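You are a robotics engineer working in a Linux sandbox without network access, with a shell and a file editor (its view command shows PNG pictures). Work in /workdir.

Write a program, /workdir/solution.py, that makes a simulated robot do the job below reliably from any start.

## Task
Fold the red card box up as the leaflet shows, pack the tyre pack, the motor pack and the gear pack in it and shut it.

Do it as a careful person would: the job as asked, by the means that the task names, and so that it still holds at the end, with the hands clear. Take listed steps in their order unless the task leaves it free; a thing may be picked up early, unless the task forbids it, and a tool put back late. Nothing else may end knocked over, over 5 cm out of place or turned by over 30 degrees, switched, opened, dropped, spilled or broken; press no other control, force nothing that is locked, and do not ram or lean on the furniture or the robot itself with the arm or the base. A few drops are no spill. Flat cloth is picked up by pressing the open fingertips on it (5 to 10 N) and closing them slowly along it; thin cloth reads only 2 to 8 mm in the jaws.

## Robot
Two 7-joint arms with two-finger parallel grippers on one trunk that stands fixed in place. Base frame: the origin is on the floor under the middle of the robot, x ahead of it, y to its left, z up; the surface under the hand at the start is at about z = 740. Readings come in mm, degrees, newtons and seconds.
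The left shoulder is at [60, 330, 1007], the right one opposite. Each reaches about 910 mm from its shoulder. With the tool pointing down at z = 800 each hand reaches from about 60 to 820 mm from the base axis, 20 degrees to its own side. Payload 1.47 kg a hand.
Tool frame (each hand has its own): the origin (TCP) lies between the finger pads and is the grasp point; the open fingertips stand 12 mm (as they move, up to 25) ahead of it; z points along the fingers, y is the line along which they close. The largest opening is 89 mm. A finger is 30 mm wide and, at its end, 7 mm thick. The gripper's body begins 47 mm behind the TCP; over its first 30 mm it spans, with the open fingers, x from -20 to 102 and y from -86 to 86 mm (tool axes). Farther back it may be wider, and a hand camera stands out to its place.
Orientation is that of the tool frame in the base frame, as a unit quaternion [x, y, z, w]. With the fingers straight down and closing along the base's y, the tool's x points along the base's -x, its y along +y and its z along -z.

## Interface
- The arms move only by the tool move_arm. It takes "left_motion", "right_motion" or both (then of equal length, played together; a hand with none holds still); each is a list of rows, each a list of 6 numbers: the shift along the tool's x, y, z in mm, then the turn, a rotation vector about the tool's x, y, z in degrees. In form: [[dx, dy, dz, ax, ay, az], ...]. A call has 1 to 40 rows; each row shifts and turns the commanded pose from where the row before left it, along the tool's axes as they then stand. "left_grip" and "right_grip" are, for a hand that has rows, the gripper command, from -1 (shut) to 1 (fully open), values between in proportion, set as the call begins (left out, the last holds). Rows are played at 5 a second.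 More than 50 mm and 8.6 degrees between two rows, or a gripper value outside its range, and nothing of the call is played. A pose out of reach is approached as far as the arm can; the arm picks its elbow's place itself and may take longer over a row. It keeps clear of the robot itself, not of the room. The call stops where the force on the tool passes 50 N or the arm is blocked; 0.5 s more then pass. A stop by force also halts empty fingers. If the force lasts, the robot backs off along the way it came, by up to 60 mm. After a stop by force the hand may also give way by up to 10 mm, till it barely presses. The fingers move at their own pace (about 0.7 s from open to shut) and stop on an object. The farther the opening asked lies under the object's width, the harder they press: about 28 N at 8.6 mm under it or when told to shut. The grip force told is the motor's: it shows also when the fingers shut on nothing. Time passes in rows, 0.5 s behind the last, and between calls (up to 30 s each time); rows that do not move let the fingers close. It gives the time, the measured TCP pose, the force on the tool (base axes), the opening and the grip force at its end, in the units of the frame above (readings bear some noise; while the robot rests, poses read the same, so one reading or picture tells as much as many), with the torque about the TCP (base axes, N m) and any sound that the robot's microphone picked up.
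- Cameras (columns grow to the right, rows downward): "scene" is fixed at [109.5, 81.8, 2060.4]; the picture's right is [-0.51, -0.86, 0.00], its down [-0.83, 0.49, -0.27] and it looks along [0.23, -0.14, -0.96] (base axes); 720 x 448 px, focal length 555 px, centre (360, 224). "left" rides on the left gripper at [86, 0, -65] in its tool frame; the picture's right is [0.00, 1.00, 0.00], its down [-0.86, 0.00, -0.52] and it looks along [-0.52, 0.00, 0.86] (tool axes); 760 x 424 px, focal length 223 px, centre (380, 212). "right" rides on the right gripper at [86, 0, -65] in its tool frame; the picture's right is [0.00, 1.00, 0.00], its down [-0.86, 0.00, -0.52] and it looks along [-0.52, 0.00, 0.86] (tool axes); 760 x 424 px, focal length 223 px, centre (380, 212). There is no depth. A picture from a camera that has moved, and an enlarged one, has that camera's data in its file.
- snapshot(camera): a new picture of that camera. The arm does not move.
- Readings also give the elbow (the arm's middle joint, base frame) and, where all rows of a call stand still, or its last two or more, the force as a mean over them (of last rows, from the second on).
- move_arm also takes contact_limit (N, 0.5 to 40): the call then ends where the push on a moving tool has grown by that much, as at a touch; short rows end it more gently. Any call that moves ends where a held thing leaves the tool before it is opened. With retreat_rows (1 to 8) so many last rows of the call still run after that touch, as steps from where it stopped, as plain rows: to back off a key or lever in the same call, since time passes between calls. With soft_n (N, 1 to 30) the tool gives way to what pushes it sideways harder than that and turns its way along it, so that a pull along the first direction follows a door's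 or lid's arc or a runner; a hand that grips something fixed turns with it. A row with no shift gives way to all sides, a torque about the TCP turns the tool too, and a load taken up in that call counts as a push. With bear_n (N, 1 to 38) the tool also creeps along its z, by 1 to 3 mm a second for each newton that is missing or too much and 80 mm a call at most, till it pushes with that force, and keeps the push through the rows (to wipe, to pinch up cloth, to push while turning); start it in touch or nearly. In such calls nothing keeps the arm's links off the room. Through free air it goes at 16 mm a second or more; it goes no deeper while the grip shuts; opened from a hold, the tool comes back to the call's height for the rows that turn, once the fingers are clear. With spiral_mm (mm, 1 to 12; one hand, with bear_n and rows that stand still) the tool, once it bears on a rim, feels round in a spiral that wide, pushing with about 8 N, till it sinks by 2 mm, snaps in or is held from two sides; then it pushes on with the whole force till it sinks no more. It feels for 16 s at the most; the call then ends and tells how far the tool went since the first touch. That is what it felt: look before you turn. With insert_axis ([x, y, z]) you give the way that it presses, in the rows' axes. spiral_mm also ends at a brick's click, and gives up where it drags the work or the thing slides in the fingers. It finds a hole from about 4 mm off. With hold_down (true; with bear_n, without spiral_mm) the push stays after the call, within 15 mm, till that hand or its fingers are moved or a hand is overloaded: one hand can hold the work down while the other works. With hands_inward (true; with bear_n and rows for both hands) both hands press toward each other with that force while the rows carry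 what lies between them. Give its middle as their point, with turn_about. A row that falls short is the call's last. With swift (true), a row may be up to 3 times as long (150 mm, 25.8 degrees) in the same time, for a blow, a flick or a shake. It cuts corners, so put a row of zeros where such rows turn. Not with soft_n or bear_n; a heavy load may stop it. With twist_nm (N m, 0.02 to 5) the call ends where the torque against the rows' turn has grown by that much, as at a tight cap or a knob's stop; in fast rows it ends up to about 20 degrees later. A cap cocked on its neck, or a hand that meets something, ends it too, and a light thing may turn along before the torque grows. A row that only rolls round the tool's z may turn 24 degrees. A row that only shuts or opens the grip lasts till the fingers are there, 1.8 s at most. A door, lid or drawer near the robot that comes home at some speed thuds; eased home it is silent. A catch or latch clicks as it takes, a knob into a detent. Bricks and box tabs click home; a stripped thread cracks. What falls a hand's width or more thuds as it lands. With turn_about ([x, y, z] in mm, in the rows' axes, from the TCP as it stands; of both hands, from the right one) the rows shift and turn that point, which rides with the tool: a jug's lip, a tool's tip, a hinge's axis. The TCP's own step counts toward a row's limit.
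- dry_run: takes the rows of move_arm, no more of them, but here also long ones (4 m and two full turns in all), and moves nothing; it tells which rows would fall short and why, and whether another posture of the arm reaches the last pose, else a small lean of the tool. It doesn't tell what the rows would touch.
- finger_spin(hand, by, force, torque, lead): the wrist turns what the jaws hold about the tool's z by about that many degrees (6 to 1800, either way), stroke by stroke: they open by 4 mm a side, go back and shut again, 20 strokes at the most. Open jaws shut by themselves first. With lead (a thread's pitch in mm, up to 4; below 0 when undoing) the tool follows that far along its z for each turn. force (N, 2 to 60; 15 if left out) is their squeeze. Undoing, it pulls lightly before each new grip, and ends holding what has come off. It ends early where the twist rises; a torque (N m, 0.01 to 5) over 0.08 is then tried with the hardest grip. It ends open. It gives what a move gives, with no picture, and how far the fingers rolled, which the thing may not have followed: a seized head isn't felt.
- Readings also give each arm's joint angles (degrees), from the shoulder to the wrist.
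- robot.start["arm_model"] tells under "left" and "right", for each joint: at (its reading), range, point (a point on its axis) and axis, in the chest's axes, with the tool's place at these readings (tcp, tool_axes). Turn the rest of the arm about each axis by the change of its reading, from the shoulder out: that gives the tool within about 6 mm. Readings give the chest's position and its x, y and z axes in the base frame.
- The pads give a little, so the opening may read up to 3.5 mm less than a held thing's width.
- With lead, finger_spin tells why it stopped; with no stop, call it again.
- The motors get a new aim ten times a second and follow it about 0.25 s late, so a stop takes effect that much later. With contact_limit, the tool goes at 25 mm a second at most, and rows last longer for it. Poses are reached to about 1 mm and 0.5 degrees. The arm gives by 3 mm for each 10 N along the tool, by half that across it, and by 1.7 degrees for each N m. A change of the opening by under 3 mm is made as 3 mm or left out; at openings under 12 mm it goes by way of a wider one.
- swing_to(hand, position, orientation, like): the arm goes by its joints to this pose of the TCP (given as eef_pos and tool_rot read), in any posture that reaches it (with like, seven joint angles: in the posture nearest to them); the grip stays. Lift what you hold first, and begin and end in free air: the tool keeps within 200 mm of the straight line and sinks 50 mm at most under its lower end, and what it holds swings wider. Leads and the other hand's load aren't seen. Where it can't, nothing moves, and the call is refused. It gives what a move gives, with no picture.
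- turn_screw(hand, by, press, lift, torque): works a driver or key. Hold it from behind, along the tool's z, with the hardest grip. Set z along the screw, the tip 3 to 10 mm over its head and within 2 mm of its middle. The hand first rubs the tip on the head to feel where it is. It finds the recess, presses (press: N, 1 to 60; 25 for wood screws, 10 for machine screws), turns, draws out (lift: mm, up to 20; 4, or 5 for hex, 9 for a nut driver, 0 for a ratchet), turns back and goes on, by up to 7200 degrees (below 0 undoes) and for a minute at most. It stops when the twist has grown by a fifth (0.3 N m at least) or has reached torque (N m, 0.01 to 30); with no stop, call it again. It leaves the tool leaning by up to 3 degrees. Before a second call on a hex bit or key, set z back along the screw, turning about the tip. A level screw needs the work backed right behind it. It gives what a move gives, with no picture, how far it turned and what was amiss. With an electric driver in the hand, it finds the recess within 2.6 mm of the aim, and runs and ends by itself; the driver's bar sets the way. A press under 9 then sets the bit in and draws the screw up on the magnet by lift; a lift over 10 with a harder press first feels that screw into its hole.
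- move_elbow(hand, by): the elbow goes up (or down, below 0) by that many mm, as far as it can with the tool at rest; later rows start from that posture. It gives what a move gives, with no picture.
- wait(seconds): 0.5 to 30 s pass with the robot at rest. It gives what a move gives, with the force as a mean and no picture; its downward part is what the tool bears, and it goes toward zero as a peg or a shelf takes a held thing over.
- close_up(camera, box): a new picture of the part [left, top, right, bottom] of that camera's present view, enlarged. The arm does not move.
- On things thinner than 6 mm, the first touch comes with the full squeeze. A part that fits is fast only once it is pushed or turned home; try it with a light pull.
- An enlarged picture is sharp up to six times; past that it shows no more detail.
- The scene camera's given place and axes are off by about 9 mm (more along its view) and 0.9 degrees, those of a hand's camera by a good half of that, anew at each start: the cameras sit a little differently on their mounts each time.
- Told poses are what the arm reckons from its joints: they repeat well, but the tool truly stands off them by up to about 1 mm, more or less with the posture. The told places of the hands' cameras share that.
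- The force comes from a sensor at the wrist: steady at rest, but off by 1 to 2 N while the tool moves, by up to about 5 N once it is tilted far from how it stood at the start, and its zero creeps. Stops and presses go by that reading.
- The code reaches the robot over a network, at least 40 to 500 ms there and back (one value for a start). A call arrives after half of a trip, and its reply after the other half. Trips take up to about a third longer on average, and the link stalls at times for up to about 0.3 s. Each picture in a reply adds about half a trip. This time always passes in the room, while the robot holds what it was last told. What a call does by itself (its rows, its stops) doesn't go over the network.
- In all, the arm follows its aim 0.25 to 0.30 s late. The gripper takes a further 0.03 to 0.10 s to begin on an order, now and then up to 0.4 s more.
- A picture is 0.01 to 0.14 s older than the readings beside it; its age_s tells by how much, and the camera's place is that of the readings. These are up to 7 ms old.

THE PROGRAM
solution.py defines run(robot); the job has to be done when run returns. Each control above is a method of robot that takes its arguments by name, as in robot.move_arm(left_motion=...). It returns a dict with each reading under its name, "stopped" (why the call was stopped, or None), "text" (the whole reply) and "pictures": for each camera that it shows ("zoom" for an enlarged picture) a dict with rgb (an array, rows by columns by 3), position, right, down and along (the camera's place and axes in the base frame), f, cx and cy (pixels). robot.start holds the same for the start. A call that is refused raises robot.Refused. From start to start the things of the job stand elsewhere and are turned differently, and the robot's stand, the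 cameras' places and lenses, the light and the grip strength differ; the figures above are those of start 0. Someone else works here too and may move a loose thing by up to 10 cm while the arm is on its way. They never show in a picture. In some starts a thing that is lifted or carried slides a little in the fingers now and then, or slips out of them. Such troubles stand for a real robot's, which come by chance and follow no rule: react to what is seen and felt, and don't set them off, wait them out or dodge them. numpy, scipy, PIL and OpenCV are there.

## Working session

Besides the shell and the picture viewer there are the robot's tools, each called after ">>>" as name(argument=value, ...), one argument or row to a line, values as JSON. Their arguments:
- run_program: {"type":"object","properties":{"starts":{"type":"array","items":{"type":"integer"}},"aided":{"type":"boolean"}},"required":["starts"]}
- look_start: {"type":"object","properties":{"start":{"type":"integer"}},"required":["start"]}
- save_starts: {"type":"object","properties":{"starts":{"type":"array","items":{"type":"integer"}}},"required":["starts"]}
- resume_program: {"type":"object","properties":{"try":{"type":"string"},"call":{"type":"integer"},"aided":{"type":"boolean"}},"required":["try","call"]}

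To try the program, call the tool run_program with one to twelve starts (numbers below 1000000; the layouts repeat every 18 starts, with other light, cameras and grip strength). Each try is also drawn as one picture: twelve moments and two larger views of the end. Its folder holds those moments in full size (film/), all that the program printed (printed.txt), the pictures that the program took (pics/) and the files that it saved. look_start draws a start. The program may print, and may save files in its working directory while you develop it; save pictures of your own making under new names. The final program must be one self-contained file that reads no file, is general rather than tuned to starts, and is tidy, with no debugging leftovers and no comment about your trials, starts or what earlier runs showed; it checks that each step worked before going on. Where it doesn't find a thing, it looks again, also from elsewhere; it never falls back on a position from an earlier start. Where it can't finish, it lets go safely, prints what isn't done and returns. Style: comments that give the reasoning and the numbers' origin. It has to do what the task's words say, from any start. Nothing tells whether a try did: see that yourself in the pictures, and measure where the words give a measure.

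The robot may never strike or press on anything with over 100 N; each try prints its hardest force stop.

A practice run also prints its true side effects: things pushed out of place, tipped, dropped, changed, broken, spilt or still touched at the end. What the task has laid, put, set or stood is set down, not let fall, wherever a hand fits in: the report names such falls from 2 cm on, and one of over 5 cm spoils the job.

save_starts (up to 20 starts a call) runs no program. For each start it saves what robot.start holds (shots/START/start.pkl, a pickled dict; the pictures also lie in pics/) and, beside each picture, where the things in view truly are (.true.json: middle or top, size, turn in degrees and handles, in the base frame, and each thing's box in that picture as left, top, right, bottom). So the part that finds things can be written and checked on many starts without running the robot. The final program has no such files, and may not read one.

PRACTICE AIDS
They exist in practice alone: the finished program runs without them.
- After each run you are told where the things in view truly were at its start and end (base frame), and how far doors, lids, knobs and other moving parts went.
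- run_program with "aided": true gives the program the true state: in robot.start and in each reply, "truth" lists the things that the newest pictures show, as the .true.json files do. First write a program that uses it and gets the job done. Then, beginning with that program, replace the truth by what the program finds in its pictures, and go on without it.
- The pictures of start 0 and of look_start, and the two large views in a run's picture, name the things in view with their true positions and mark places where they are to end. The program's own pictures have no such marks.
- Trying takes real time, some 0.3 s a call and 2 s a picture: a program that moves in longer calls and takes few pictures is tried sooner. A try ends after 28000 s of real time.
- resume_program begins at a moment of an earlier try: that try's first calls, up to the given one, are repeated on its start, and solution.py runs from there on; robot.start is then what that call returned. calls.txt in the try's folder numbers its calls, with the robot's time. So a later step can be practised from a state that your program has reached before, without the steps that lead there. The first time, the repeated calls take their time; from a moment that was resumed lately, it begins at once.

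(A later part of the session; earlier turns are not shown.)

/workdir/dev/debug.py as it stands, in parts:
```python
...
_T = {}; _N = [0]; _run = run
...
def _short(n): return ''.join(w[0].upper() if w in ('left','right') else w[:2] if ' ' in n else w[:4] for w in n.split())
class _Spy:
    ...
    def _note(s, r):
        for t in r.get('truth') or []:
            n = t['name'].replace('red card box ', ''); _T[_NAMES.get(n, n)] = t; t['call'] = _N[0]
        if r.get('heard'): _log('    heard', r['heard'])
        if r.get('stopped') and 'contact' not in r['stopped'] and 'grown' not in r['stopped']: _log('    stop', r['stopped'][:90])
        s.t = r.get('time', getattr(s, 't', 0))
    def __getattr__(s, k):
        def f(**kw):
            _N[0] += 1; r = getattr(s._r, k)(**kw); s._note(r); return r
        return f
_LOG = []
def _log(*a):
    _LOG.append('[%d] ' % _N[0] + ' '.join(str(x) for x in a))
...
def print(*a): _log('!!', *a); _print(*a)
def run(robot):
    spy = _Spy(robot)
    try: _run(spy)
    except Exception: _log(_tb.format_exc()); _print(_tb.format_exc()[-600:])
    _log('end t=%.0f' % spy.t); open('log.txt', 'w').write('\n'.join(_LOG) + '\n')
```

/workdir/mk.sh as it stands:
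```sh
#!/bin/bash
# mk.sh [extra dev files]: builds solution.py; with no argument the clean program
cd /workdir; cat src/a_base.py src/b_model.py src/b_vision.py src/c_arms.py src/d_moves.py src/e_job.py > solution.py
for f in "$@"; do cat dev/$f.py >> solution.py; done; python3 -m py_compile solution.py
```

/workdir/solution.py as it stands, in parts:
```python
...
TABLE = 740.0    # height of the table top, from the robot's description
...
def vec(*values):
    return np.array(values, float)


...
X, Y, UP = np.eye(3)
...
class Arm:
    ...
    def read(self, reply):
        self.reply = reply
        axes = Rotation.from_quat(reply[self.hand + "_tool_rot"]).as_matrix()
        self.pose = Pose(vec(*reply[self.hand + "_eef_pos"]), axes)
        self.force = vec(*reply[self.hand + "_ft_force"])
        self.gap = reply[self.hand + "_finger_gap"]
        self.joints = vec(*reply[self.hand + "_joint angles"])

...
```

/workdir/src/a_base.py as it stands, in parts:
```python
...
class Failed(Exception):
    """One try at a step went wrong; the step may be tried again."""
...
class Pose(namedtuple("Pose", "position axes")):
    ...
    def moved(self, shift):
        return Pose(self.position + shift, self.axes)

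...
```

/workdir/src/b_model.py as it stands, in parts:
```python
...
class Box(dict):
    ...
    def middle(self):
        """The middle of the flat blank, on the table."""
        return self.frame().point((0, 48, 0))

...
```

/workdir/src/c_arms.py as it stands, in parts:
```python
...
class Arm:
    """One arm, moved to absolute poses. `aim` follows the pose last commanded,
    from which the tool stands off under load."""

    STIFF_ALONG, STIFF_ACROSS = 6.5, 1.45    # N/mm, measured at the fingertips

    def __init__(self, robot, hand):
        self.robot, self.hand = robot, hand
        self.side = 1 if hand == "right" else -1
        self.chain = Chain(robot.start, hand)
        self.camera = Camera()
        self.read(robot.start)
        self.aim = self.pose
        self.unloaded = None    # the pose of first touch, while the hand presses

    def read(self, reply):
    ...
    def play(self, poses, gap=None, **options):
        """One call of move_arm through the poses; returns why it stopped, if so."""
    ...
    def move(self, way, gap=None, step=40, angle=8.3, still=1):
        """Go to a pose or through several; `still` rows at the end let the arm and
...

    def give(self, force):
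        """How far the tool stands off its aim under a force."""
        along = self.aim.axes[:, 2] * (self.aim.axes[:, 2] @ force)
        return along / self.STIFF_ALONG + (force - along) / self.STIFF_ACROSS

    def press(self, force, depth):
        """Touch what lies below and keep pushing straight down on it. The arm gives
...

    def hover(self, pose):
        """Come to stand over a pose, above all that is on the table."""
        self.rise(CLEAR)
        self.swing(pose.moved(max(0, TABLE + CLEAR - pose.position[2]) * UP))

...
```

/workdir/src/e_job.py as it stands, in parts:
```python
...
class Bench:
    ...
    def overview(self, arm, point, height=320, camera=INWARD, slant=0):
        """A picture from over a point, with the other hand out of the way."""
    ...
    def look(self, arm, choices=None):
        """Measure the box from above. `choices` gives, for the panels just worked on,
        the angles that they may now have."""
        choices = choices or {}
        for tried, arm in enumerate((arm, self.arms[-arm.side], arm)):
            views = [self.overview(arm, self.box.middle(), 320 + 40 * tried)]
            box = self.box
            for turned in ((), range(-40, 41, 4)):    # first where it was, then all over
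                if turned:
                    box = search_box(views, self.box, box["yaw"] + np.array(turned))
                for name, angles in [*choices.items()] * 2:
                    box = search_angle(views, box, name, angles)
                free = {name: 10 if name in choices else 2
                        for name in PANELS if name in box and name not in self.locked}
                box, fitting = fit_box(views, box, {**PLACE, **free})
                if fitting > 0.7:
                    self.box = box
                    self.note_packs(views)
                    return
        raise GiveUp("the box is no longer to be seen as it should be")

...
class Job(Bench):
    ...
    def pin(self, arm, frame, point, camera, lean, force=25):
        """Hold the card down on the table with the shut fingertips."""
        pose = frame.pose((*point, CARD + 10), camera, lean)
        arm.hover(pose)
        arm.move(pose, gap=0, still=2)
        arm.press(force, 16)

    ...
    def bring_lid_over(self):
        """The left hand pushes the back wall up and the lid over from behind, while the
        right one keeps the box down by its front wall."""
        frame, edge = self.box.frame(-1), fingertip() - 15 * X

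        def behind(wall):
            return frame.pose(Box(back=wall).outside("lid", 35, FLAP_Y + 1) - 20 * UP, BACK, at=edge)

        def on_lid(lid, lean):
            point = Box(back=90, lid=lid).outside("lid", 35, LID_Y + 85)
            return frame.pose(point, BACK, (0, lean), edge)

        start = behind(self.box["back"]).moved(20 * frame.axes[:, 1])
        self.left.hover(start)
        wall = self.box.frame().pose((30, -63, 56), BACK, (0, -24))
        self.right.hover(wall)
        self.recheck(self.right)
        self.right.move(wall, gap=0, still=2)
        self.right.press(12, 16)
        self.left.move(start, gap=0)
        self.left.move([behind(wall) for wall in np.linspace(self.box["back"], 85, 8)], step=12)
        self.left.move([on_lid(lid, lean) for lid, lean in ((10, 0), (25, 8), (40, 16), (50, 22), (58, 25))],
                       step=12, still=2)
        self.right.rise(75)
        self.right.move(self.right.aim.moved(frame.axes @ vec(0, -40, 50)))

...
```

View /workdir/runs/037_start5/film.png

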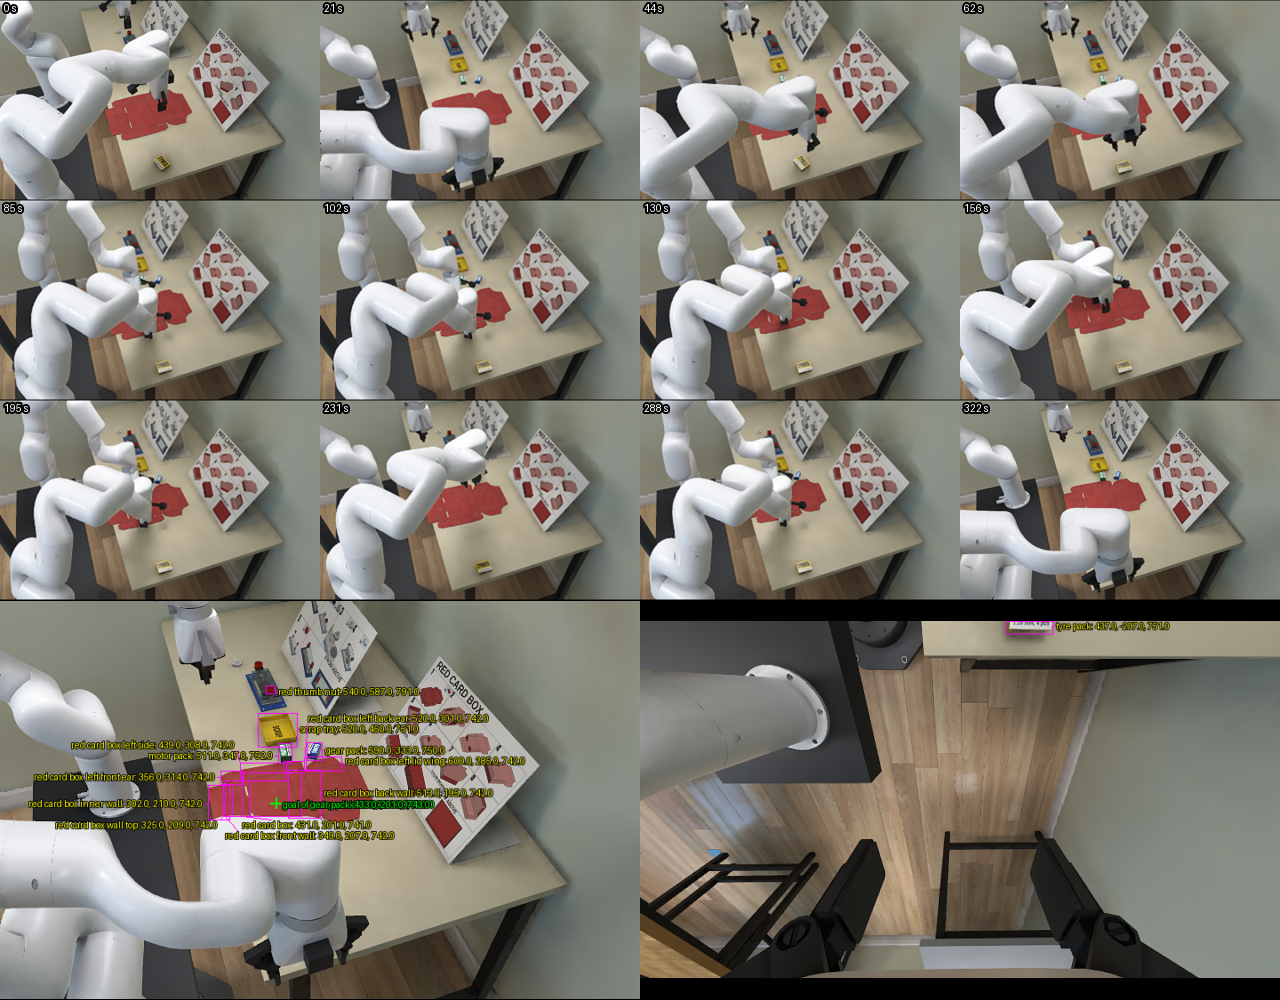

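```bash
cd /workdir && cat dev/lib1.py | cut -c1-240 | sed -n 1,131p
```

```text
import numpy as np, time, json
from scipy.spatial.transform import Rotation as Rot
np.set_printoptions(precision=1,suppress=True,linewidth=200)
A=lambda *a: np.array(a,float)
def rv(v): return Rot.from_rotvec(np.array(v,float),degrees=True)
def RZ(a): return rv([0,0,a])
sin=lambda a: np.sin(np.radians(a))
cos=lambda a: np.cos(np.radians(a))
DOWN=Rot.from_quat([0,1,0,0])
SIDE={'right':1,'left':-1}
OTHER={'right':'left','left':'right'}
def tipz(gap): return np.sqrt(55**2-(gap/2-9)**2)-29.8
def gcmd(gap): return float(np.clip(gap/88.8*2-1,-1,1))
def rot(q): return rv([-q[5],q[4],0])*RZ(q[3])*DOWN
def unrot(p,R,near):
    z=-R.apply([0,0,1]); a=np.degrees(np.arctan2(np.hypot(z[0],z[1]),z[2]))
    l=z[:2]/max(np.hypot(z[0],z[1]),1e-9)*a
    psi=(rv([l[1],-l[0],0])*R*DOWN.inv()).as_rotvec(degrees=True)[2]
    return np.r_[p,psi+360*np.round((near-psi)/360),l]
def torows(a,poses):
    rows=[]; Ra=rot(a)
    for b in poses:
        Rb=rot(b)
        rows.append([float(x) for x in np.r_[Ra.inv().apply(b[:3]-a[:3]),(Ra.inv()*Rb).as_rotvec(degrees=True)]]); a,Ra=b,Rb
    return rows
SHORT={'right':'R','left':'L','front':'f','back':'b','side':'S','ear':'E','wall':'W','lid':'Lid','wing':'Wg','inner':'in','top':'top','flap':'Fl'}
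class Bot:
    def __init__(s,robot):
        s.r=robot; s.st=robot.start; s.truth={}; s.last={}
        s.note(s.st)
        s.cmd={}
        for h in SIDE:
            s.cmd[h]=A(0,0,0,-SIDE[h]*(s.st[h+'_joint angles'][6]+150),0,0); s.cmd[h]=s.pose(h)
        if 'red card box' in s.truth: s.boxtruth()
        s.kin={h:Kin(robot.start if 'arm_model' in robot.start else AM,h) for h in SIDE}
    def boxtruth(s):
        t=s.truth['red card box']; s.o=A(t['centre'][0],t['centre'][1],740); s.yaw=t['yaw']; s.B=RZ(t['yaw'])
    def note(s,r):
        if 'left_eef_pos' in r: s.st=r
        for t in r.get('truth',[]) or []: s.truth[t['name'].replace('red card box ','')]=t
        return r
    def pose(s,h): return unrot(s.st[h+'_eef_pos'],Rot.from_quat(s.st[h+'_tool_rot']),s.cmd[h][3])
    def F(s,h): return s.B.inv().apply(s.st[h+'_ft_force'])*[SIDE[h],1,1]
    def at(s,h,p,psi=0,lean=(0,0),off=None):
        "pose (right-hand wording, mirrored for the left) that puts tool point off at box point p"
        m=SIDE[h]; off=A(0,0,tipz(0)) if off is None else A(*off)*[1,m,1]
        l=s.B.apply([lean[0]*m,lean[1],0])
        q=A(0,0,0,s.yaw+90-m*psi,l[0],l[1])
        q[:3]=s.o+s.B.apply(A(*p)*[m,1,1])-rot(q).apply(off)
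        return q
    def inbox(s,h,off=None):
        m=SIDE[h]; off=A(0,0,tipz(s.st[h+'_finger_gap'])) if off is None else A(*off)*[1,m,1]
        q=s.pose(h); return s.B.inv().apply(q[:3]+rot(q).apply(off)-s.o)*[m,1,1]
    def path(s,h,way,step,ang):
        if isinstance(way,np.ndarray): way=[way]
        c=s.cmd[h]; poses=[]
        for b in way:
            d=b-c; n=int(max(1,np.ceil(np.linalg.norm(d[:3])/step-1e-6),np.ceil((abs(d[3])+np.hypot(d[4],d[5]))/ang-1e-6)))
            poses+=[c+d*k/n for k in range(1,n+1)]; c=b
        return poses
    def go(s,h,way,step=40,ang=8.3,grip=None,still=0,**kw):
        return s.go2({h:way},step,ang,{h:grip},still,**kw)
    def go2(s,ways,step=40,ang=8.3,grips={},still=0,check=True,**kw):
        P={h:s.path(h,w,step,ang) for h,w in ways.items()}
        n=max(len(p) for p in P.values())+still
        for h in P: P[h]+=[P[h][-1]]*(n-len(P[h]))
        for i in range(0,n,40):
            k={}; c0=dict(s.cmd)
            for h in P:
                k[h+'_motion']=torows(s.cmd[h],P[h][i:i+40]); s.cmd[h]=P[h][i:i+40][-1]
                if grips.get(h) is not None: k[h+'_grip']=gcmd(grips[h])
            r=s.note(s.r.move_arm(**k,**kw))
            tail=[t[:150] for t in r['text'].split('chest axes')[-1].split('\n')[1:] if not t.startswith('stops so far')]
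            if tail and 'changed by as much' not in tail[0] and 'left the tool' not in tail[0]: print('  !!',tail)
            if r['stopped']:
                for h in P:
                    m=s.pose(h)[:3]; pts=[c0[h]]+P[h][i:i+40]; best=None
                    for a,b_ in zip(pts[:-1],pts[1:]):
                        d=b_-a; t=np.clip((m-a[:3])@d[:3]/max(d[:3]@d[:3],1e-9),0,1); e=np.linalg.norm(a[:3]+t*d[:3]-m)
                        if best is None or e<best[0]: best=(e,a+t*d)
                    s.cmd[h]=best[1] if best[0]<3 else s.pose(h)
                if 'left the tool' in r['stopped']:
                    for h in P: s.cmd[h]=s.pose(h)
                    k=i+int(r['text'].split('stopped in row ')[1].split()[0])-1
                    return s.go2({h:P[h][k:] for h in P},step*2,ang,grips,0,**kw)
                break
        for h in P:
            e=np.linalg.norm(s.cmd[h][:3]-s.pose(h)[:3])
            if e>12: print('  !! off',h,round(e),s.st[h+'_joint angles'])
            if e>25 and check: raise RuntimeError('off')
        return r
    def posture(s,h,q):
        best=None
        for j3 in (0,20,-20,40,-40):
            j=s.kin[h].ik(q[:3],rot(q).as_matrix(),[35,25,0,110,0,50,-140-SIDE[h]*q[3]],j3)
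            if j is None: continue
            j[6]=(j[6]+180)%360-180
            m=np.min(np.minimum(j-s.kin[h].rng[:,0],s.kin[h].rng[:,1]-j)); sc=min(m,25)-abs(j3)*.05
            if best is None or sc>best[0]: best=(sc,j)
        return best[1]
    def travel(s,h,q):
        j=s.posture(h,q)
        r=s.note(s.r.swing_to(hand=h,position=[float(x) for x in q[:3]],orientation=[float(x) for x in rot(q).as_quat()],like=[float(x) for x in j]))
        s.cmd[h]=q.copy(); print('  travel',h,np.round(j),np.round(s.st[h+'_joint angles']),'err',s.pose(h)-q,r['stopped'] or '')
    def moved(s,h,d): return s.cmd[h]+np.r_[s.B.apply(A(*d)*[SIDE[h],1,1]),0,0,0]
    def shift(s,h,d,**kw): return s.go(h,s.moved(h,d),**kw)
    def hold(s,h,n=20,rows=6,null=2):
        ax=rot(s.cmd[h]).inv().apply([0,0,-1])
        r=s.note(s.r.move_arm(**{h+'_motion':[[0]*6]*rows},bear_n=n,hold_down=True,insert_axis=[float(x) for x in ax]))
        s.cmd[h]=s.pose(h)
        for k in range(null):
            f=np.array(s.st[h+'_ft_force'])*[1,1,0]
            if np.linalg.norm(f)<2.5: break
            print('   lateral',s.F(h))
            d=rot(s.cmd[h]).inv().apply(f/1.7)
            r=s.note(s.r.move_arm(**{h+'_motion':[[float(x) for x in d]+[0,0,0]]+[[0]*6]*4},bear_n=n,hold_down=True,insert_axis=[float(x) for x in ax]))
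        s.cmd[h]=s.pose(h)
    def sync(s,h):
        s.note(s.r.move_arm(**{h+'_motion':[[0]*6]*2})); s.cmd[h]=s.pose(h)
    def wait(s,t): s.note(s.r.wait(seconds=t))
    def ang(s):
        t=s.truth['red card box']
        return ' '.join('%s=%.0f'%(''.join(SHORT[w] for w in k.split()),t['now']) for k,t in sorted(s.truth.items()) if 'now' in t and abs(t['now']-s.last.get(k,0))>1.5 and not s.last.update({k:t['now']}))+' box %.0f %.0f %.0f %s'%(*t['cent
    def show(s,h,tag='',off=None,j=False):
        print(tag,h[0],'t%.0f'%s.st['time'],s.inbox(h,off),'F',s.F(h),'g',s.st[h+'_finger_gap'],'STOP' if s.st['stopped'] else '',s.ang() if s.truth else '',np.round(s.st[h+'_joint angles']).astype(int) if j else '')
    def snap(s,c='scene'): return s.note(s.r.snapshot(camera=c))
    def zoom(s,c='scene',p=(0,40,20),half=170):
        q=s.r.start['pictures']['scene'] if c=='scene' and 'pictures' in s.r.start and 'scene' in s.r.start['pictures'] else s.r.snapshot(camera=c)['pictures'][c]
        d=s.o+s.B.apply(p)-q['position']; z=d@q['along']; u,v=q['cx']+q['f']*(d@q['right'])/z,q['cy']+q['f']*(d@q['down'])/z; w=q['f']*half/z
        H,W=q['rgb'].shape[:2]
        return s.note(s.r.close_up(camera=c,box=[int(max(0,u-w*1.6)),int(max(0,v-w)),int(min(W,u+w*1.6)),int(min(H,v+w))]))
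```

```bash
cd /workdir && sed -n 1,60p dev/steps.py | cut -c1-240; ls runs/037_start5
```

```text
def drag(b,h,to,yaw,n=8):
    b.boxtruth()
    b.go(h,[b.at(h,(0,20,60),90,off=(0,0,tipz(88))),b.at(h,(0,20,8),90,off=(0,0,tipz(88)))],grip=88.8,still=1)
    b.hold(h,n); b.show(h,'press')
    z=b.cmd[h][2]
    b.o=A(to[0],to[1],740); b.yaw=yaw; b.B=RZ(yaw)
    q=b.at(h,(0,20,10),90,off=(0,0,tipz(88))); q[2]=z
    b.go(h,q,step=8,ang=2,still=1,bear_n=n); b.show(h,'dragged')
    b.cmd[h]=b.pose(h)
    b.shift(h,(0,0,60)); b.sync(h); b.boxtruth()
def park(b,h): return b.at(h,(230,-60,200),20)
def take_hold(b,h,p,lean,n=25,psi=0):
    b.go(h,[b.at(h,(p[0],p[1],110),psi,lean),b.at(h,(p[0],p[1],12),psi,lean)],grip=0,still=1)
    b.hold(h,n); b.show(h,'hold',j=True); b.boxtruth()
def let_go(b,h):
    b.shift(h,(0,0,110)); b.sync(h); b.go(h,park(b,h))
def side(b,h):
    G=70; E=(0,-G/2,tipz(G)); pre=8; L=41
    at=lambda x,z,l: b.at(h,(x,0,z),0,(l,0),E)
    b.go(h,[at(133,70,4),at(133,5,4)],grip=G,still=1)
    b.shift(h,(0,0,-15),step=2,contact_limit=2); b.show(h,'table',E,j=True)
    z0=b.inbox(h,E)[2]-.6
    for k in range(4):
        b.go(h,[at(133,z0,4),at(127.5-pre,z0,4)],step=5,still=1); b.show(h,'pre',E)
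        b.go(h,[at(86.5+(L-pre)*cos(a),z0+(L-pre*.5)*sin(a),4) for a in range(6,44,6)],step=8); b.show(h,'arc',E)
        if b.F(h)[0]>3: break
        b.go(h,[at(135,30,4),at(133,5,4)],step=12)
    P=lambda a,r=29: at(86.5+r*cos(a)+2*sin(a),1.5+r*sin(a)-2*cos(a),35)
    b.go(h,[at(136,30,20),at(138,4,35),at(118,4,35)],step=12); b.show(h,'under',E)
    b.go(h,[P(a,31) for a in range(20,111,10)]+[P(80),at(135,45,25),at(165,55,20)],step=12); b.boxtruth()
    C=(0,5,tipz(0))
    S=lambda a,r=34: b.at(h,(86.5+r*cos(a)+1.5*sin(a),0,1.5+r*sin(a)-1.5*cos(a)),0,(15,0),C)
    b.go(h,b.cmd[h],grip=0,still=1)
    b.go(h,[S(40,48),S(50,40)]+[S(a) for a in list(range(60,141,10))+[145,150,154,157]],step=10,still=1); b.show(h,'over',C)
    b.wait(10); b.show(h,'held',C)
    b.go(h,[S(a,36) for a in range(130,69,-20)]+[b.at(h,(115,0,90),0,(10,0))]); b.show(h,'free',C)
def ear(b,h,front,end=145,tilt=1,a0=-22):
    m=-1 if front else 1
    def P(a,r=33,z=24,up=0):
        v=rv([0,tilt,0]).apply([-r*sin(a),m*(58.3+r*cos(a)),z])+[86.5,0,1.5+up]
        return b.at(h,v,a if front else 180-a,(tilt,0))
    b.go(h,[P(a0,up=50),P(a0)],grip=36,still=1)
    b.go(h,P(a0),grip=0,still=2); b.show(h,'grip',j=True)
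    b.go(h,[P(x) for x in np.linspace(a0,end,22)[1:]],still=1); b.show(h,'ear',j=True)
    b.wait(10)
    b.go(h,[P(a) for a in np.linspace(end,85,9)[1:]]);
    b.go(h,P(85),grip=25,still=2)
    b.go(h,P(85,up=60)); b.show(h,'free',j=True)
def front_up(b,h):
    G=70; E=(0,-G/2,tipz(G)); pre=5; L=86; Y=-61.7
    at=lambda y,z,l: b.at(h,(0,y,z),90,(0,-l),E)
    b.go(h,[at(-155,90,3),at(-155,5,3)],grip=G,still=1)
    b.shift(h,(0,0,-15),step=2,contact_limit=2); b.show(h,'table',E,j=True)
    z0=b.inbox(h,E)[2]-.6
    for k in range(4):
        b.go(h,[at(-155,z0,4),at(Y-L+pre,z0,4)],step=5,still=1); b.show(h,'pre',E)
        b.go(h,[at(Y-(L-pre)*cos(a),z0+(L-pre*.5)*sin(a),4+a*.4) for a in range(3,37,3)],step=8); b.show(h,'arc',E)
        if b.F(h)[1]<-2: break
        b.go(h,[at(-157,50,4),at(-155,5,4)],step=12)
    P=lambda a,r=72: at(Y-r*cos(a)-2*sin(a),1.5+r*sin(a)-2*cos(a),35)
calls.txt
film
film.png
log.txt
pics
printed.txt
solution.py
```

```bash
cd /workdir && grep -n "hold\|press" dev/steps.py dev/e*.py | cut -c1-200 | sed -n 1,60p; ls runs | head -30 | tr '\n' ' '
```

```text
dev/steps.py:4:    b.hold(h,n); b.show(h,'press')
dev/steps.py:12:def take_hold(b,h,p,lean,n=25,psi=0):
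dev/steps.py:14:    b.hold(h,n); b.show(h,'hold',j=True); b.boxtruth()
dev/steps.py:163:    b.travel(g,W(160)); b.go(g,W(55),grip=0,still=1); b.hold(g,12,null=0); b.show(g,'hold',j=True)
dev/steps.py:186:        b.go(g,L(la,l),step=6,still=2); b.show(g,'press',D); print(b.st.get('heard'))
dev/steps.py:189:def lid_hold(b,h,p,lean,n=35,psi=0):
dev/steps.py:193:    b.hold(h,n); b.show(h,'hold',j=True); lidtruth(b)
dev/e10.py:19:    test('hold',h,lambda:[b.at(h,(30,-64,44),180,(0,-24))],lambda:b.at(h,(90,-60,250),180,(0,-20)))
dev/e4.py:3:    take_hold(b,'left',(30,0),(25,0)); side(b,'right')
dev/e4.py:5:    take_hold(b,'right',(30,0),(25,0)); side(b,'left')
dev/e4.py:7:    take_hold(b,'right',(30,20),(15,25),psi=180)
dev/e4.py:10:    take_hold(b,'left',(30,20),(15,25),psi=180)
dev/e4.py:14:    take_hold(b,'left',(30,20),(15,25),psi=180)
dev/e6.py:5:    lift_off(b,'right'); lid_hold(b,'right',(30,165),(25,0),psi=180); fold(b,'left',(82.3,171),(1,0),33,165,180,-1)
dev/e6.py:7:    lid_hold(b,'left',(30,165),(25,0),psi=180); fold(b,'right',(82.3,171),(1,0),33,165,180,-1)
dev/e7.py:5:    lift_off(b,'right'); lid_hold(b,'right',(30,165),(25,0),psi=180); fold(b,'left',(82.3,171),(1,0),33,165,180,-1)
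dev/e7.py:7:    lid_hold(b,'left',(30,165),(25,0),psi=180); fold(b,'right',(82.3,171),(1,0),33,165,180,-1)
002_start0 003_start0 004_start0 005_start5 006_start5 007_start5 008_start5 009_start5 010_start5 011_start5 012_start5 013_start5 014_start5 015_start5 016_start5 017_start5 018_start5 019_start5 020_start5 021_start5 022_start5 023_start5 024_start5 025_start5 026_start5 027_start5 028_start5 029_start5 030_start5 031_start5 
```

```bash
cd /workdir && python3 - <<'E'
p='dev/debug.py'; s=open(p).read()
s=s.replace("""_N[0] += 1; r = getattr(s._r, k)(**kw); s._note(r); return r""","""_N[0] += 1; r = getattr(s._r, k)(**kw); s._note(r); _trace(k, kw, r); return r""")
s=s.replace("_LOG = []\n","""_LOG = []; _TR = []; _LAST = {}
def _trace(k, kw, r):
    if 'left_eef_pos' not in r: return
    o = '%d %s %s' % (_N[0], k[:5], kw.get('hand', ''.join(h[0] for h in ('left', 'right') if h + '_motion' in kw))[:1])
    for h in ('left', 'right'):
        p, f = vec(*r[h + '_eef_pos']) - TABLE * UP, vec(*r[h + '_ft_force'])
        if h + '_motion' in kw or kw.get('hand') == h or norm(f) > 4: o += ' %s%s F%s g%.1f' % (h[0].upper(), p, f, r[h + '_finger_gap'])
    for n, t in _T.items():
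        v = round(t['now']) if 'now' in t else (round(t['centre'][0]), round(t['centre'][1]), round(t['yaw']), round(t.get('tilt', 0))) if 'pack' in n or n == 'red card box' else None
        if v is not None and _LAST.get(n, 0) != v: o += ' %s=%s' % (_short(n), v); _LAST[n] = v
    _TR.append(o.replace('[ ', '[').replace('  ', ' ').replace('  ', ' ') + (' STOP' if r.get('stopped') else ''))
""")
s=s.replace("open('log.txt', 'w')","open('trace.txt', 'w').write('\\n'.join(_TR) + '\\n'); open('log.txt', 'w')")
s=s.replace("if r.get('stopped') and 'contact' not in r['stopped'] and 'grown' not in r['stopped']","if r.get('stopped') and 'as was asked' not in r['stopped']")
s=s.replace("def run(robot):\n    spy","_STOP = [10 ** 6]\ndef run(robot):\n    spy")
s=s.replace("        def f(**kw):\n","        def f(**kw):\n            if _N[0] >= _STOP[0]: raise KeyError('stop')\n")
open(p,'w').write(s)
E
./mk.sh debug; echo "_STOP[0]=50" >> solution.py
```

```text
(no output)
```

>>> run_program(
  starts=[5],
  aided=true,
)

```text
start 5: the program ran to its end; ended at 112 s after 50 calls; force stops 0; side effects: post box is still touched; picture: runs/038_start5/film.png
truly, at the start (base frame, mm): red card box middle [422.0, 102.0, 741.0], turned -90.0 degrees; tyre pack middle [435.0, -186.0, 751.0], turned -72.0 degrees; red card box inside top [424.0, 102.0, 743.0], turned -90.0 degrees; motor pack middle [506.0, 319.0, 752.0], turned 82.0 degrees; gear pack middle [587.0, 300.0, 750.0], turned -127.0 degrees; red card box right side middle [421.0, -5.0, 741.0], turned to 0.0 degrees (shut 90.0, open 0.0); red card box right back ear middle [503.0, -5.0, 741.0], turned to 0.0 degrees (shut 90.0, open 0.0); red card box right front ear middle [337.0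, -4.0, 741.0], turned to -0.0 degrees (shut 90.0, open 0.0); red card box right lid wing middle [583.0, 4.0, 741.0], turned to 0.0 degrees (shut 90.0, open 0.0); red card box back wall middle [504.0, 102.0, 741.0], turned to -0.0 degrees (shut 90.0, open 0.0); red card box front wall middle [340.0, 103.0, 741.0], turned to -0.0 degrees (shut 90.0, open 0.0); red card box lid middle [581.0, 101.0, 741.0], turned to -0.0 degrees (shut 90.0, open 0.0); scrap tray middle [520.0, 450.0, 751.0], turned -93.0 degrees; red card box wall top middle [316.0, 103.0, 741.0], turned to -0.0 degrees (shut 90.0, open 0.0); red thumb nut middle [540.0, 587.0, 791.0], turned -90.0 degrees; red card box inner wall middle [292.0, 103.0, 741.0], turned to -0.0 degrees (shut 90.0, open 0.0)
truly, at the end (base frame, mm): red card box middle [424.0, 132.0, 741.0], turned -92.0 degrees; tyre pack middle [436.0, -208.0, 751.0], turned 0.0 degrees; red card box inside top [426.0, 132.0, 743.0], turned -92.0 degrees; motor pack middle [506.0, 319.0, 752.0], turned 82.0 degrees; gear pack middle [587.0, 300.0, 750.0], turned -127.0 degrees; red card box right side middle [421.0, 25.0, 741.0], turned to 0.0 degrees (shut 90.0, open 0.0); red card box front wall middle [342.0, 134.0, 742.0], turned to 0.0 degrees (shut 90.0, open 0.0); red card box back wall middle [506.0, 130.0, 742.0], turned to 0.0 degrees (shut 90.0, open 0.0); red card box left side middle [427.0, 239.0, 742.0], turned to 0.2 degrees (shut 90.0, open 0.0); red card box right back ear middle [502.0, 23.0, 742.0], turned to 0.1 degrees (shut 90.0, open 0.0); red card box right front ear middle [337.0, 27.0, 742.0], turned to 0.0 degrees (shut 90.0, open 0.0); red card box wall top middle [318.0, 135.0, 742.0], turned to -0.0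 degrees (shut 90.0, open 0.0); red card box left back ear middle [508.0, 236.0, 742.0], turned to 0.1 degrees (shut 90.0, open 0.0); red card box left front ear middle [343.0, 241.0, 742.0], turned to 0.0 degrees (shut 90.0, open 0.0); red card box inner wall middle [294.0, 135.0, 742.0], turned to -0.0 degrees (shut 90.0, open 0.0); red card box lid middle [583.0, 127.0, 742.0], turned to -0.0 degrees (shut 90.0, open 0.0)
truly, parts that move: red card box right side turns from 90 (shut) to 0 (open) degrees: 0 at the start, 0 to 0.1 on the way, 0 at the end; red card box right back ear turns from 90 (shut) to 0 (open) degrees: 0 at the start, 0 to 0.1 on the way, 0.1 at the end; red card box right front ear turns from 90 (shut) to 0 (open) degrees: -0 at the start, -0 to -0 on the way, 0 at the end; red card box right lid wing turns from 90 (shut) to 0 (open) degrees: 0 at the start, 0 to 0 on the way, -0 at the end; red card box back wall turns from 90 (shut) to 0 (open) degrees: -0 at the start, -0 to 0.1 on the way, 0 at the end; red card box front wall turns from 90 (shut) to 0 (open) degrees: -0 at the start, -0 to -0 on the way, 0 at the end; red card box lid turns from 90 (shut) to 0 (open) degrees: -0 at the start, -0 to -0 on the way, -0 at the end; red card box wall top turns from 90 (shut) to 0 (open) degrees: -0 at the start, -0 to -0 on the way, -0 at the end
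h / 2, length + 12),
    ~~~~~~~~^^^^^^^^^^^^^^^^^^^^^^^^^^^^^^^^^^^^^^^^^^^^^^^^^^^^^^^^^^^^^^^^^^
              edge.pose(length + 27, length + 12)], step=12, still=0)
              ^^^^^^^^^^^^^^^^^^^^^^^^^^^^^^^^^^^^^^^^^^^^^^^^^^^^^^^
  File "solution.py", line 652, in move
    stopped = self.play(batch, gap)
  File "solution.py", line 629, in play
    self.read(self.robot.move_arm(**options))
              ~~~~~~~~~~~~~~~~~~~^^^^^^^^^^^
  File "solution.py", line 1534, in f
    if _N[0] >= _STOP[0]: raise KeyError('stop')
                          ^^^^^^^^^^^^^^^^^^^^^^
KeyError: 'stop'
```

```bash
cd /workdir && awk '$1>=26' runs/038_start5/trace.txt | cut -c1-200
```

```text
26 swing r R[420.7 -19. 190. ] F[0. -0.2 -0.3] g62.0
27 swing l L[421.6 142. 190.2] F[0.4 0.9 0.3] g88.8
28 move_ l L[421.5 143.2 34.6] F[0.3 1. 0.7] g0.0
29 move_ l L[422.4 143.2 27. ] F[0.4 0.8 0.8] g0.0 STOP
30 move_ l L[423. 144.7 25.5] F[-2.4 -4.1 14.4] g0.0 recabo=(423, 103, -91, 0)
31 move_ l L[422.9 144.8 25.3] F[-1.8 -3.8 18.9] g0.0
32 move_ l L[422.9 144.9 25.2] F[-1.4 -3. 23. ] g0.0 recabo=(423, 104, -91, 0)
33 move_ l L[422.8 144.9 25.2] F[-0.1 -1.9 24.5] g0.0
35 move_ r L[422.9 144.9 25.2] F[-0.3 -1.8 24.6] g0.0 R[420.9 -18. 32.8] F[0.3 0. -0.3] g34.0
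36 move_ r L[422.5 145.2 26.5] F[-0.6 1.7 4.5] g0.0 R[420.7 -17.5 28.2] F[-0.1 -0.2 0.5] g34.0 STOP
37 move_ r L[422.5 145.1 26.5] F[-0.3 1.6 4.2] g0.0 R[421.2 -17.6 28.2] F[-1.4 -0.1 2.4] g34.0
38 move_ r L[423. 145.6 26.6] F[0.4 2.2 3.9] g0.0 R[422.5 -8.5 28. ] F[-1.7 -5.9 6.4] g35.2 recabo=(423, 105, -91, 0)
39 move_ r L[423.4 146.1 26.5] F[-0.1 3.2 4.9] g0.0 R[422.7 -5. 27.9] F[-0.8 -5.8 4.3] g35.2 recabo=(423, 108, -91, 0)
40 move_ r L[423.7 146.1 26.5] F[0.5 3.1 4.4] g0.0 R[422.5 -1.3 28. ] F[0.3 -4.8 1.7] g34.8 recabo=(424, 112, -91, 0)
41 move_ r L[423.8 146.2 26.5] F[0.4 3.4 4.5] g0.0 R[423.1 2.2 27.8] F[0.4 -6.3 3.6] g35.2 recabo=(424, 115, -91, 0)
42 move_ r L[423.7 145.9 26.5] F[0.3 2.6 4.5] g0.0 R[422.3 37.5 55.5] F[0.1 0. 0. ] g34.0 recabo=(424, 121, -91, 0)
43 move_ r L[423.7 145.9 26.5] F[0.2 2.8 4.4] g0.0 R[420.9 -39.2 80. ] F[-0.1 -0.1 -0.3] g34.0 recabo=(424, 120, -91, 0)
44 move_ r L[423.7 145.8 26.5] F[0.1 2.5 4.6] g0.0 R[421.1 -17.8 32.5] F[-0.3 -0.4 -0.2] g34.0
45 move_ r L[423.7 145.8 26.5] F[0.3 2.5 4.1] g0.0 R[421.4 -17.9 28.1] F[0.1 0. 1.4] g34.0
46 move_ r L[423.7 145.8 26.5] F[0.4 2.4 4.3] g0.0 R[421.3 -4.9 28. ] F[0.1 -2.3 3.4] g34.4
47 move_ r L[423.7 145.7 26.5] F[0. 2.6 4.3] g0.0 R[421.5 1.7 28.1] F[-0.7 -2.2 3.2] g34.4
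48 move_ r L[423.7 145.7 26.5] F[0.4 2.3 4.1] g0.0 R[421.7 7. 28. ] F[-0.2 -3.5 4.1] g34.8
49 move_ r L[423.5 145.9 26.5] F[0.4 3.3 4.4] g0.0 R[422.1 10.7 27.9] F[-0.3 -6.1 3.3] g35.2 recabo=(424, 124, -91, 0)
50 move_ r L[423.5 145.9 26.4] F[0.3 3.4 4.9] g0.0 R[421.9 37.5 56.2] F[0.5 0.1 -0.2] g34.0 recabo=(424, 132, -92, 0)
```

```bash
cd /workdir && python3 - <<'E'
p='src/c_arms.py'; s=open(p).read()
a=s.index("    def give(self, force):"); b=s.index("    def hover(self, pose):")
s=s[:a]+'''    def press(self, force):
        """Keep pushing straight down on what lies just below, till this hand moves again.
        A leaning tool gives unevenly, so it is shifted till it no longer drags the box."""
        zero, sideways = self.force, np.zeros(3)
        self.pressing = True
        for _ in range(3):
            self.play([self.aim.moved(sideways / 1.7)] * 6, bear_n=force, hold_down=True,
                      insert_axis=(-UP @ self.aim.axes).tolist())
            sideways = (self.force - zero) * (1, 1, 0)
            if norm(sideways) < 2.5:
                break
        if (self.force - zero)[2] < force / 2:
            raise Failed(f"the {self.hand} hand found nothing to press on")

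    def rise(self, height):
        """Take off any push, then go straight up till the TCP is at this height."""
        if self.pressing:    # the robot has moved the aim by itself: take it up afresh
            self.pressing = False
            self.play([self.aim.moved(30 * UP)] * 3)
            self.aim = self.pose
        if self.aim.position[2] < TABLE + height:
            self.move(self.aim.moved((TABLE + height - self.aim.position[2]) * UP))

'''+s[b:]
s=s.replace("        self.unloaded = None    # the pose of first touch, while the hand presses\n","        self.pressing = False\n")
s=s.replace("    STIFF_ALONG, STIFF_ACROSS = 6.5, 1.45    # N/mm, measured at the fingertips\n","    STIFF_ACROSS = 1.45    # N/mm, measured at the fingertips\n")
open(p,'w').write(s)
p='src/e_job.py'; s=open(p).read()
s=s.replace("arm.press(force, 16)","arm.press(force)").replace("self.right.press(12, 16)","self.right.press(12)")
s=s.replace('''            views = [self.overview(arm, self.box.middle(), 320 + 40 * tried)]
''','''            middle = self.box.middle()
            views = [self.overview(arm, middle + vec(-50, -130 * arm.side, 0), 300, slant=-15),
                     self.overview(arm, middle, 320 + 40 * tried)]
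''')
s=s.replace('''"""Measure the box from above. `choices`''','''"""Measure the box from two places above it. `choices`''')
open(p,'w').write(s)
E
./mk.sh debug; sed -i 's/_print(_tb.format_exc()\[-600:\])/_print(_tb.format_exc()[-150:])/' dev/debug.py; ./mk.sh debug
```

```text
(no output)
```

>>> run_program(
  starts=[5],
  aided=true,
)

```text
start 5: the program ran to its end; ended at 411 s after 178 calls; force stops 0; side effects: none; picture: runs/039_start5/film.png
truly, at the start (base frame, mm): red card box middle [422.0, 102.0, 741.0], turned -90.0 degrees; tyre pack middle [435.0, -186.0, 751.0], turned -72.0 degrees; red card box inside top [424.0, 102.0, 743.0], turned -90.0 degrees; motor pack middle [506.0, 319.0, 752.0], turned 82.0 degrees; gear pack middle [587.0, 300.0, 750.0], turned -127.0 degrees; red card box right side middle [421.0, -5.0, 741.0], turned to 0.0 degrees (shut 90.0, open 0.0); red card box right back ear middle [503.0, -5.0, 741.0], turned to 0.0 degrees (shut 90.0, open 0.0); red card box right front ear middle [337.0, -4.0, 741.0], turned to -0.0 degrees (shut 90.0, open 0.0); red card box right lid wing middle [583.0, 4.0, 741.0], turned to 0.0 degrees (shut 90.0, open 0.0); red card box back wall middle [504.0, 102.0, 741.0], turned to -0.0 degrees (shut 90.0, open 0.0); red card box front wall middle [340.0, 103.0, 741.0], turned to -0.0 degrees (shut 90.0, open 0.0); red card box lid middle [581.0, 101.0, 741.0], turned to -0.0 degrees (shut 90.0, open 0.0); scrap tray middle [520.0, 450.0, 751.0], turned -93.0 degrees; red card box wall top middle [316.0, 103.0, 741.0], turned to -0.0 degrees (shut 90.0, open 0.0); red thumb nut middle [540.0, 587.0, 791.0], turned -90.0 degrees; red card box inner wall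 middle [292.0, 103.0, 741.0], turned to -0.0 degrees (shut 90.0, open 0.0)
truly, at the end (base frame, mm): red card box middle [421.0, -2.0, 742.0], turned -91.0 degrees; tyre pack middle [476.0, -207.0, 751.0], turned 0.0 degrees; red card box inside top [423.0, -2.0, 743.0], turned -91.0 degrees; motor pack middle [506.0, 319.0, 752.0], turned 82.0 degrees; gear pack middle [587.0, 300.0, 750.0], turned -127.0 degrees; scrap tray middle [520.0, 450.0, 751.0], turned -93.0 degrees; red thumb nut middle [540.0, 587.0, 791.0], turned -90.0 degrees; red card box left front ear middle [339.0, 98.0, 759.0], turned to -16.1 degrees (shut 90.0, open 0.0); red card box left side middle [422.0, 90.0, 761.0], turned to 74.8 degrees (shut 90.0, open 0.0); red card box right side middle [420.0, -89.0, 762.0], turned to 87.5 degrees (shut 90.0, open 0.0); red card box right front ear middle [359.0, -63.0, 763.0], turned to 84.3 degrees (shut 90.0, open 0.0); drive gear middle [540.0, 628.0, 764.0], turned -84.0 degrees; red card box right back ear middle [500.0, -97.0, 762.0], turned to -18.9 degrees (shut 90.0, open 0.0); red card box left back ear middle [502.0, 97.0, 759.0], turned to -20.0 degrees (shut 90.0, open 0.0); gearbox cover middle [540.0, 655.0, 767.0], turned -90.0 degrees
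truly, parts that move: red card box right side turns from 90 (shut) to 0 (open) degrees: 0 at the start, 0 to 149.1 on the way, 87.5 at the end; red card box right back ear turns from 90 (shut) to 0 (open) degrees: 0 at the start, -39.5 to 0.1 on the way, -18.9 at the end; red card box right front ear turns from 90 (shut) to 0 (open) degrees: -0 at the start, -39.6 to 144.9 on the way, 84.3 at the end; red card box right lid wing turns from 90 (shut) to 0 (open) degrees: 0 at the start, 0 to 0 on the way, 0 at the end; red card box back wall turns from 90 (shut) to 0 (open) degrees: -0 at the start, -0 to 0.3 on the way, 0.1 at the end; red card box front wall turns from 90 (shut) to 0 (open) degrees: -0 at the start, -0 to 0.1 on the way, 0 at the end; red card box lid turns from 90 (shut) to 0 (open) degrees: -0 at the start, -0.1 to -0 on the way, -0.1 at the end; red card box wall top turns from 90 (shut) to 0 (open) degrees: -0 at the start, -0 to -0 on the way, -0 at the end
setting the tyre pack aside: the fingers missed it
setting the tyre pack aside: it is not where it was
folding the left front ear: a finger came down on the card's edge
folding the left front ear: a finger came down on the card's edge
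folding the left front ear: a finger came down on the card's edge
Stopped: folding the left front ear did not work. Not done: fold the left front ear, start the front wall, lock the front wall, fold the right back ear, fold the left back ear, fold the back wall, fold the flap, fold the right wing, fold the left wing, stand the box up, put the tyre pack in, put the motor pack in, put the gear pack in, shut the lid.
```

```bash
cd /workdir && cut -c1-220 runs/039_start5/log.txt
```

```text
[14] survey 421 102 270 err [-0.6  0.3 -0.4] [('tyre', 434, -186), ('motor', 505, 320), ('gear', 586, 300)]
[14] spot {'x': 416, 'y': 0, 'yaw': -90}
[14] spot {'x': 370, 'y': 0, 'yaw': -90}
[22] !! setting the tyre pack aside: the fingers missed it
[26] !! setting the tyre pack aside: it is not where it was
[32]   took tyre right gap 55.2 [ 473.6 -124.5  118.4] err [-0.4 -0.5  0.4]
[36]   put tyre [ 476. -208.    0.] true ([476.0, -207.0, 751.0], 0.0, 0)
[36] * folding the right side
[41]   press left [-1.2  0.2 28.9] z 25.0
[42]   recheck q0.88 422 102 270 err [-0.3  0.2 -0.5]
[62]   look q0.96 421 103 270 err [-1.2 -0.5 -0.2] Rsi=89 Rfrea=-19 Rbaea=-19
[62] * sliding the box
[64]   recheck q0.90 420 104 270 err [-1.6  0.5 -0.2]
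[76]   look q0.96 417 -0 270 err [-0.6 -0.3 -0.3] Rsi=89 Rfrea=-19 Rbaea=-19
[76] * folding the left side
[81]   press right [ 0.   1.3 30.7] z 26.5
[82]   recheck q0.77 417 -1 270 err [-0.7 -1.3 -0.2]
[102]   look q0.84 418 -3 270 err [-0.4  0.1 -0.3] Rsi=88 Rfrea=-20 Rbaea=-21 Lsi=89 Lfrea=20(-20) Lbaea=16(-20)
[102] * folding the right front ear
[107]   press left [-0.5  0.5 24.3] z 30.0
[108]   recheck q0.77 418 -3 270 err [-1.8  0.8 -0.4]
[125]   look q0.88 418 -3 269 err [-0.5  0.3  0.2] Rsi=87 Rfrea=86 Rbaea=-19 Lsi=88 Lfrea=21(-20) Lbaea=16(-20)
[125] * folding the left front ear
[130]   press right [-1.6  0.6 25.9] z 30.0
[131]     poor fit 0.68 418 -3 269 err [-1.  -1.2  0.2]
[131]   recheck q0.68 418 -3 269 err [-1.  -1.2  0.2]
[133] !! folding the left front ear: a finger came down on the card's edge
[142]   look q0.86 418 -3 269 err [-0.7 -0.8  0.3] Rsi=87 Rfrea=86 Rbaea=-21 Lsi=83 Lfrea=23(-16) Lbaea=18(-20)
[147]   press right [-1.3  0.5 25.5] z 29.7
[148]     poor fit 0.69 420 -2 269 err [-0.4 -1.1  0.3]
[148]   recheck q0.69 420 -2 269 err [-0.4 -1.1  0.3]
[150] !! folding the left front ear: a finger came down on the card's edge
[159]   look q0.93 419 -2 269 err [-0.8  0.1  0.2] Rsi=87 Rfrea=86 Rbaea=-21 Lsi=78 Lfrea=24(-16) Lbaea=21(-20)
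[165]   press right [ 1.1  1.7 26. ] z 29.5
[166]     poor fit 0.69 420 -2 269 err [-0.7 -0.7  0.4]
[166]   recheck q0.69 420 -2 269 err [-0.7 -0.7  0.4]
[168] !! folding the left front ear: a finger came down on the card's edge
[177]   look q0.91 420 -2 269 err [-0.7  0.4  0.4] Rsi=87 Rfrea=86 Rbaea=-21 Lsi=75 Lfrea=25(-16) Lbaea=22(-20)
[177] !! Stopped: folding the left front ear did not work. Not done: fold the left front ear, start the front wall, lock the front wall, fold the right back ear, fold the left back ear, fold the back wall, fold the flap,
[178] end t=411
```

```bash
cd /workdir && ls runs/039_start5/pics | grep png | sed -n 1,60p | tr '\n' ' '; sed -n 95,103p runs/039_start5/calls.txt; cat vis.py | head -20
```

```text
000_left.png 000_right.png 000_scene.png 004_right.png 006_right.png 009_right.png 013_left.png 016_left.png 018_left.png 025_right.png 035_right.png 039_right.png 057_right.png 082_right.png 084_right.png 086_right.png 098_right.png 101_right.png 108_left.png 130_left.png 132_left.png 139_right.png 157_right.png 159_right.png 166_left.png 176_left.png 178_left.png 185_left.png 195_left.png 197_left.png 205_left.png 214_left.png 217_left.png 95 226.7 s move_arm
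96 228.6 s move_arm
97 232.2 s swing_to
98 234.7 s swing_to
99 237.1 s move_arm
100 237.6 s snapshot
101 240.4 s swing_to
102 240.8 s snapshot
103 244.2 s swing_to
import numpy as np, cv2, json
from PIL import Image
def load(f):
    p=json.load(open(f[:-4]+'.json')); 
    for k in ('position','right','down','along'): p[k]=np.array(p[k])
    p['rgb']=np.array(Image.open(f).convert('RGB')); return p
def proj(p,X):
    d=np.asarray(X,float)-p['position']; z=d@p['along']
    return np.stack([p['cx']+p['f']*(d@p['right'])/z,p['cy']+p['f']*(d@p['down'])/z],-1),z
def ortho(p,o,yaw,xr,yr,s,z):
    xs=np.arange(xr[0],xr[1],1/s); ys=np.arange(yr[1],yr[0],-1/s)
    U,V=np.meshgrid(xs,ys); c,sn=np.cos(np.radians(yaw)),np.sin(np.radians(yaw))
    X=np.stack([o[0]+c*U-sn*V,o[1]+sn*U+c*V,np.full_like(U,z)],-1)
    uv,zz=proj(p,X)
    return cv2.remap(p['rgb'],(uv[...,0]-.5).astype('f4'),(uv[...,1]-.5).astype('f4'),cv2.INTER_CUBIC)
```

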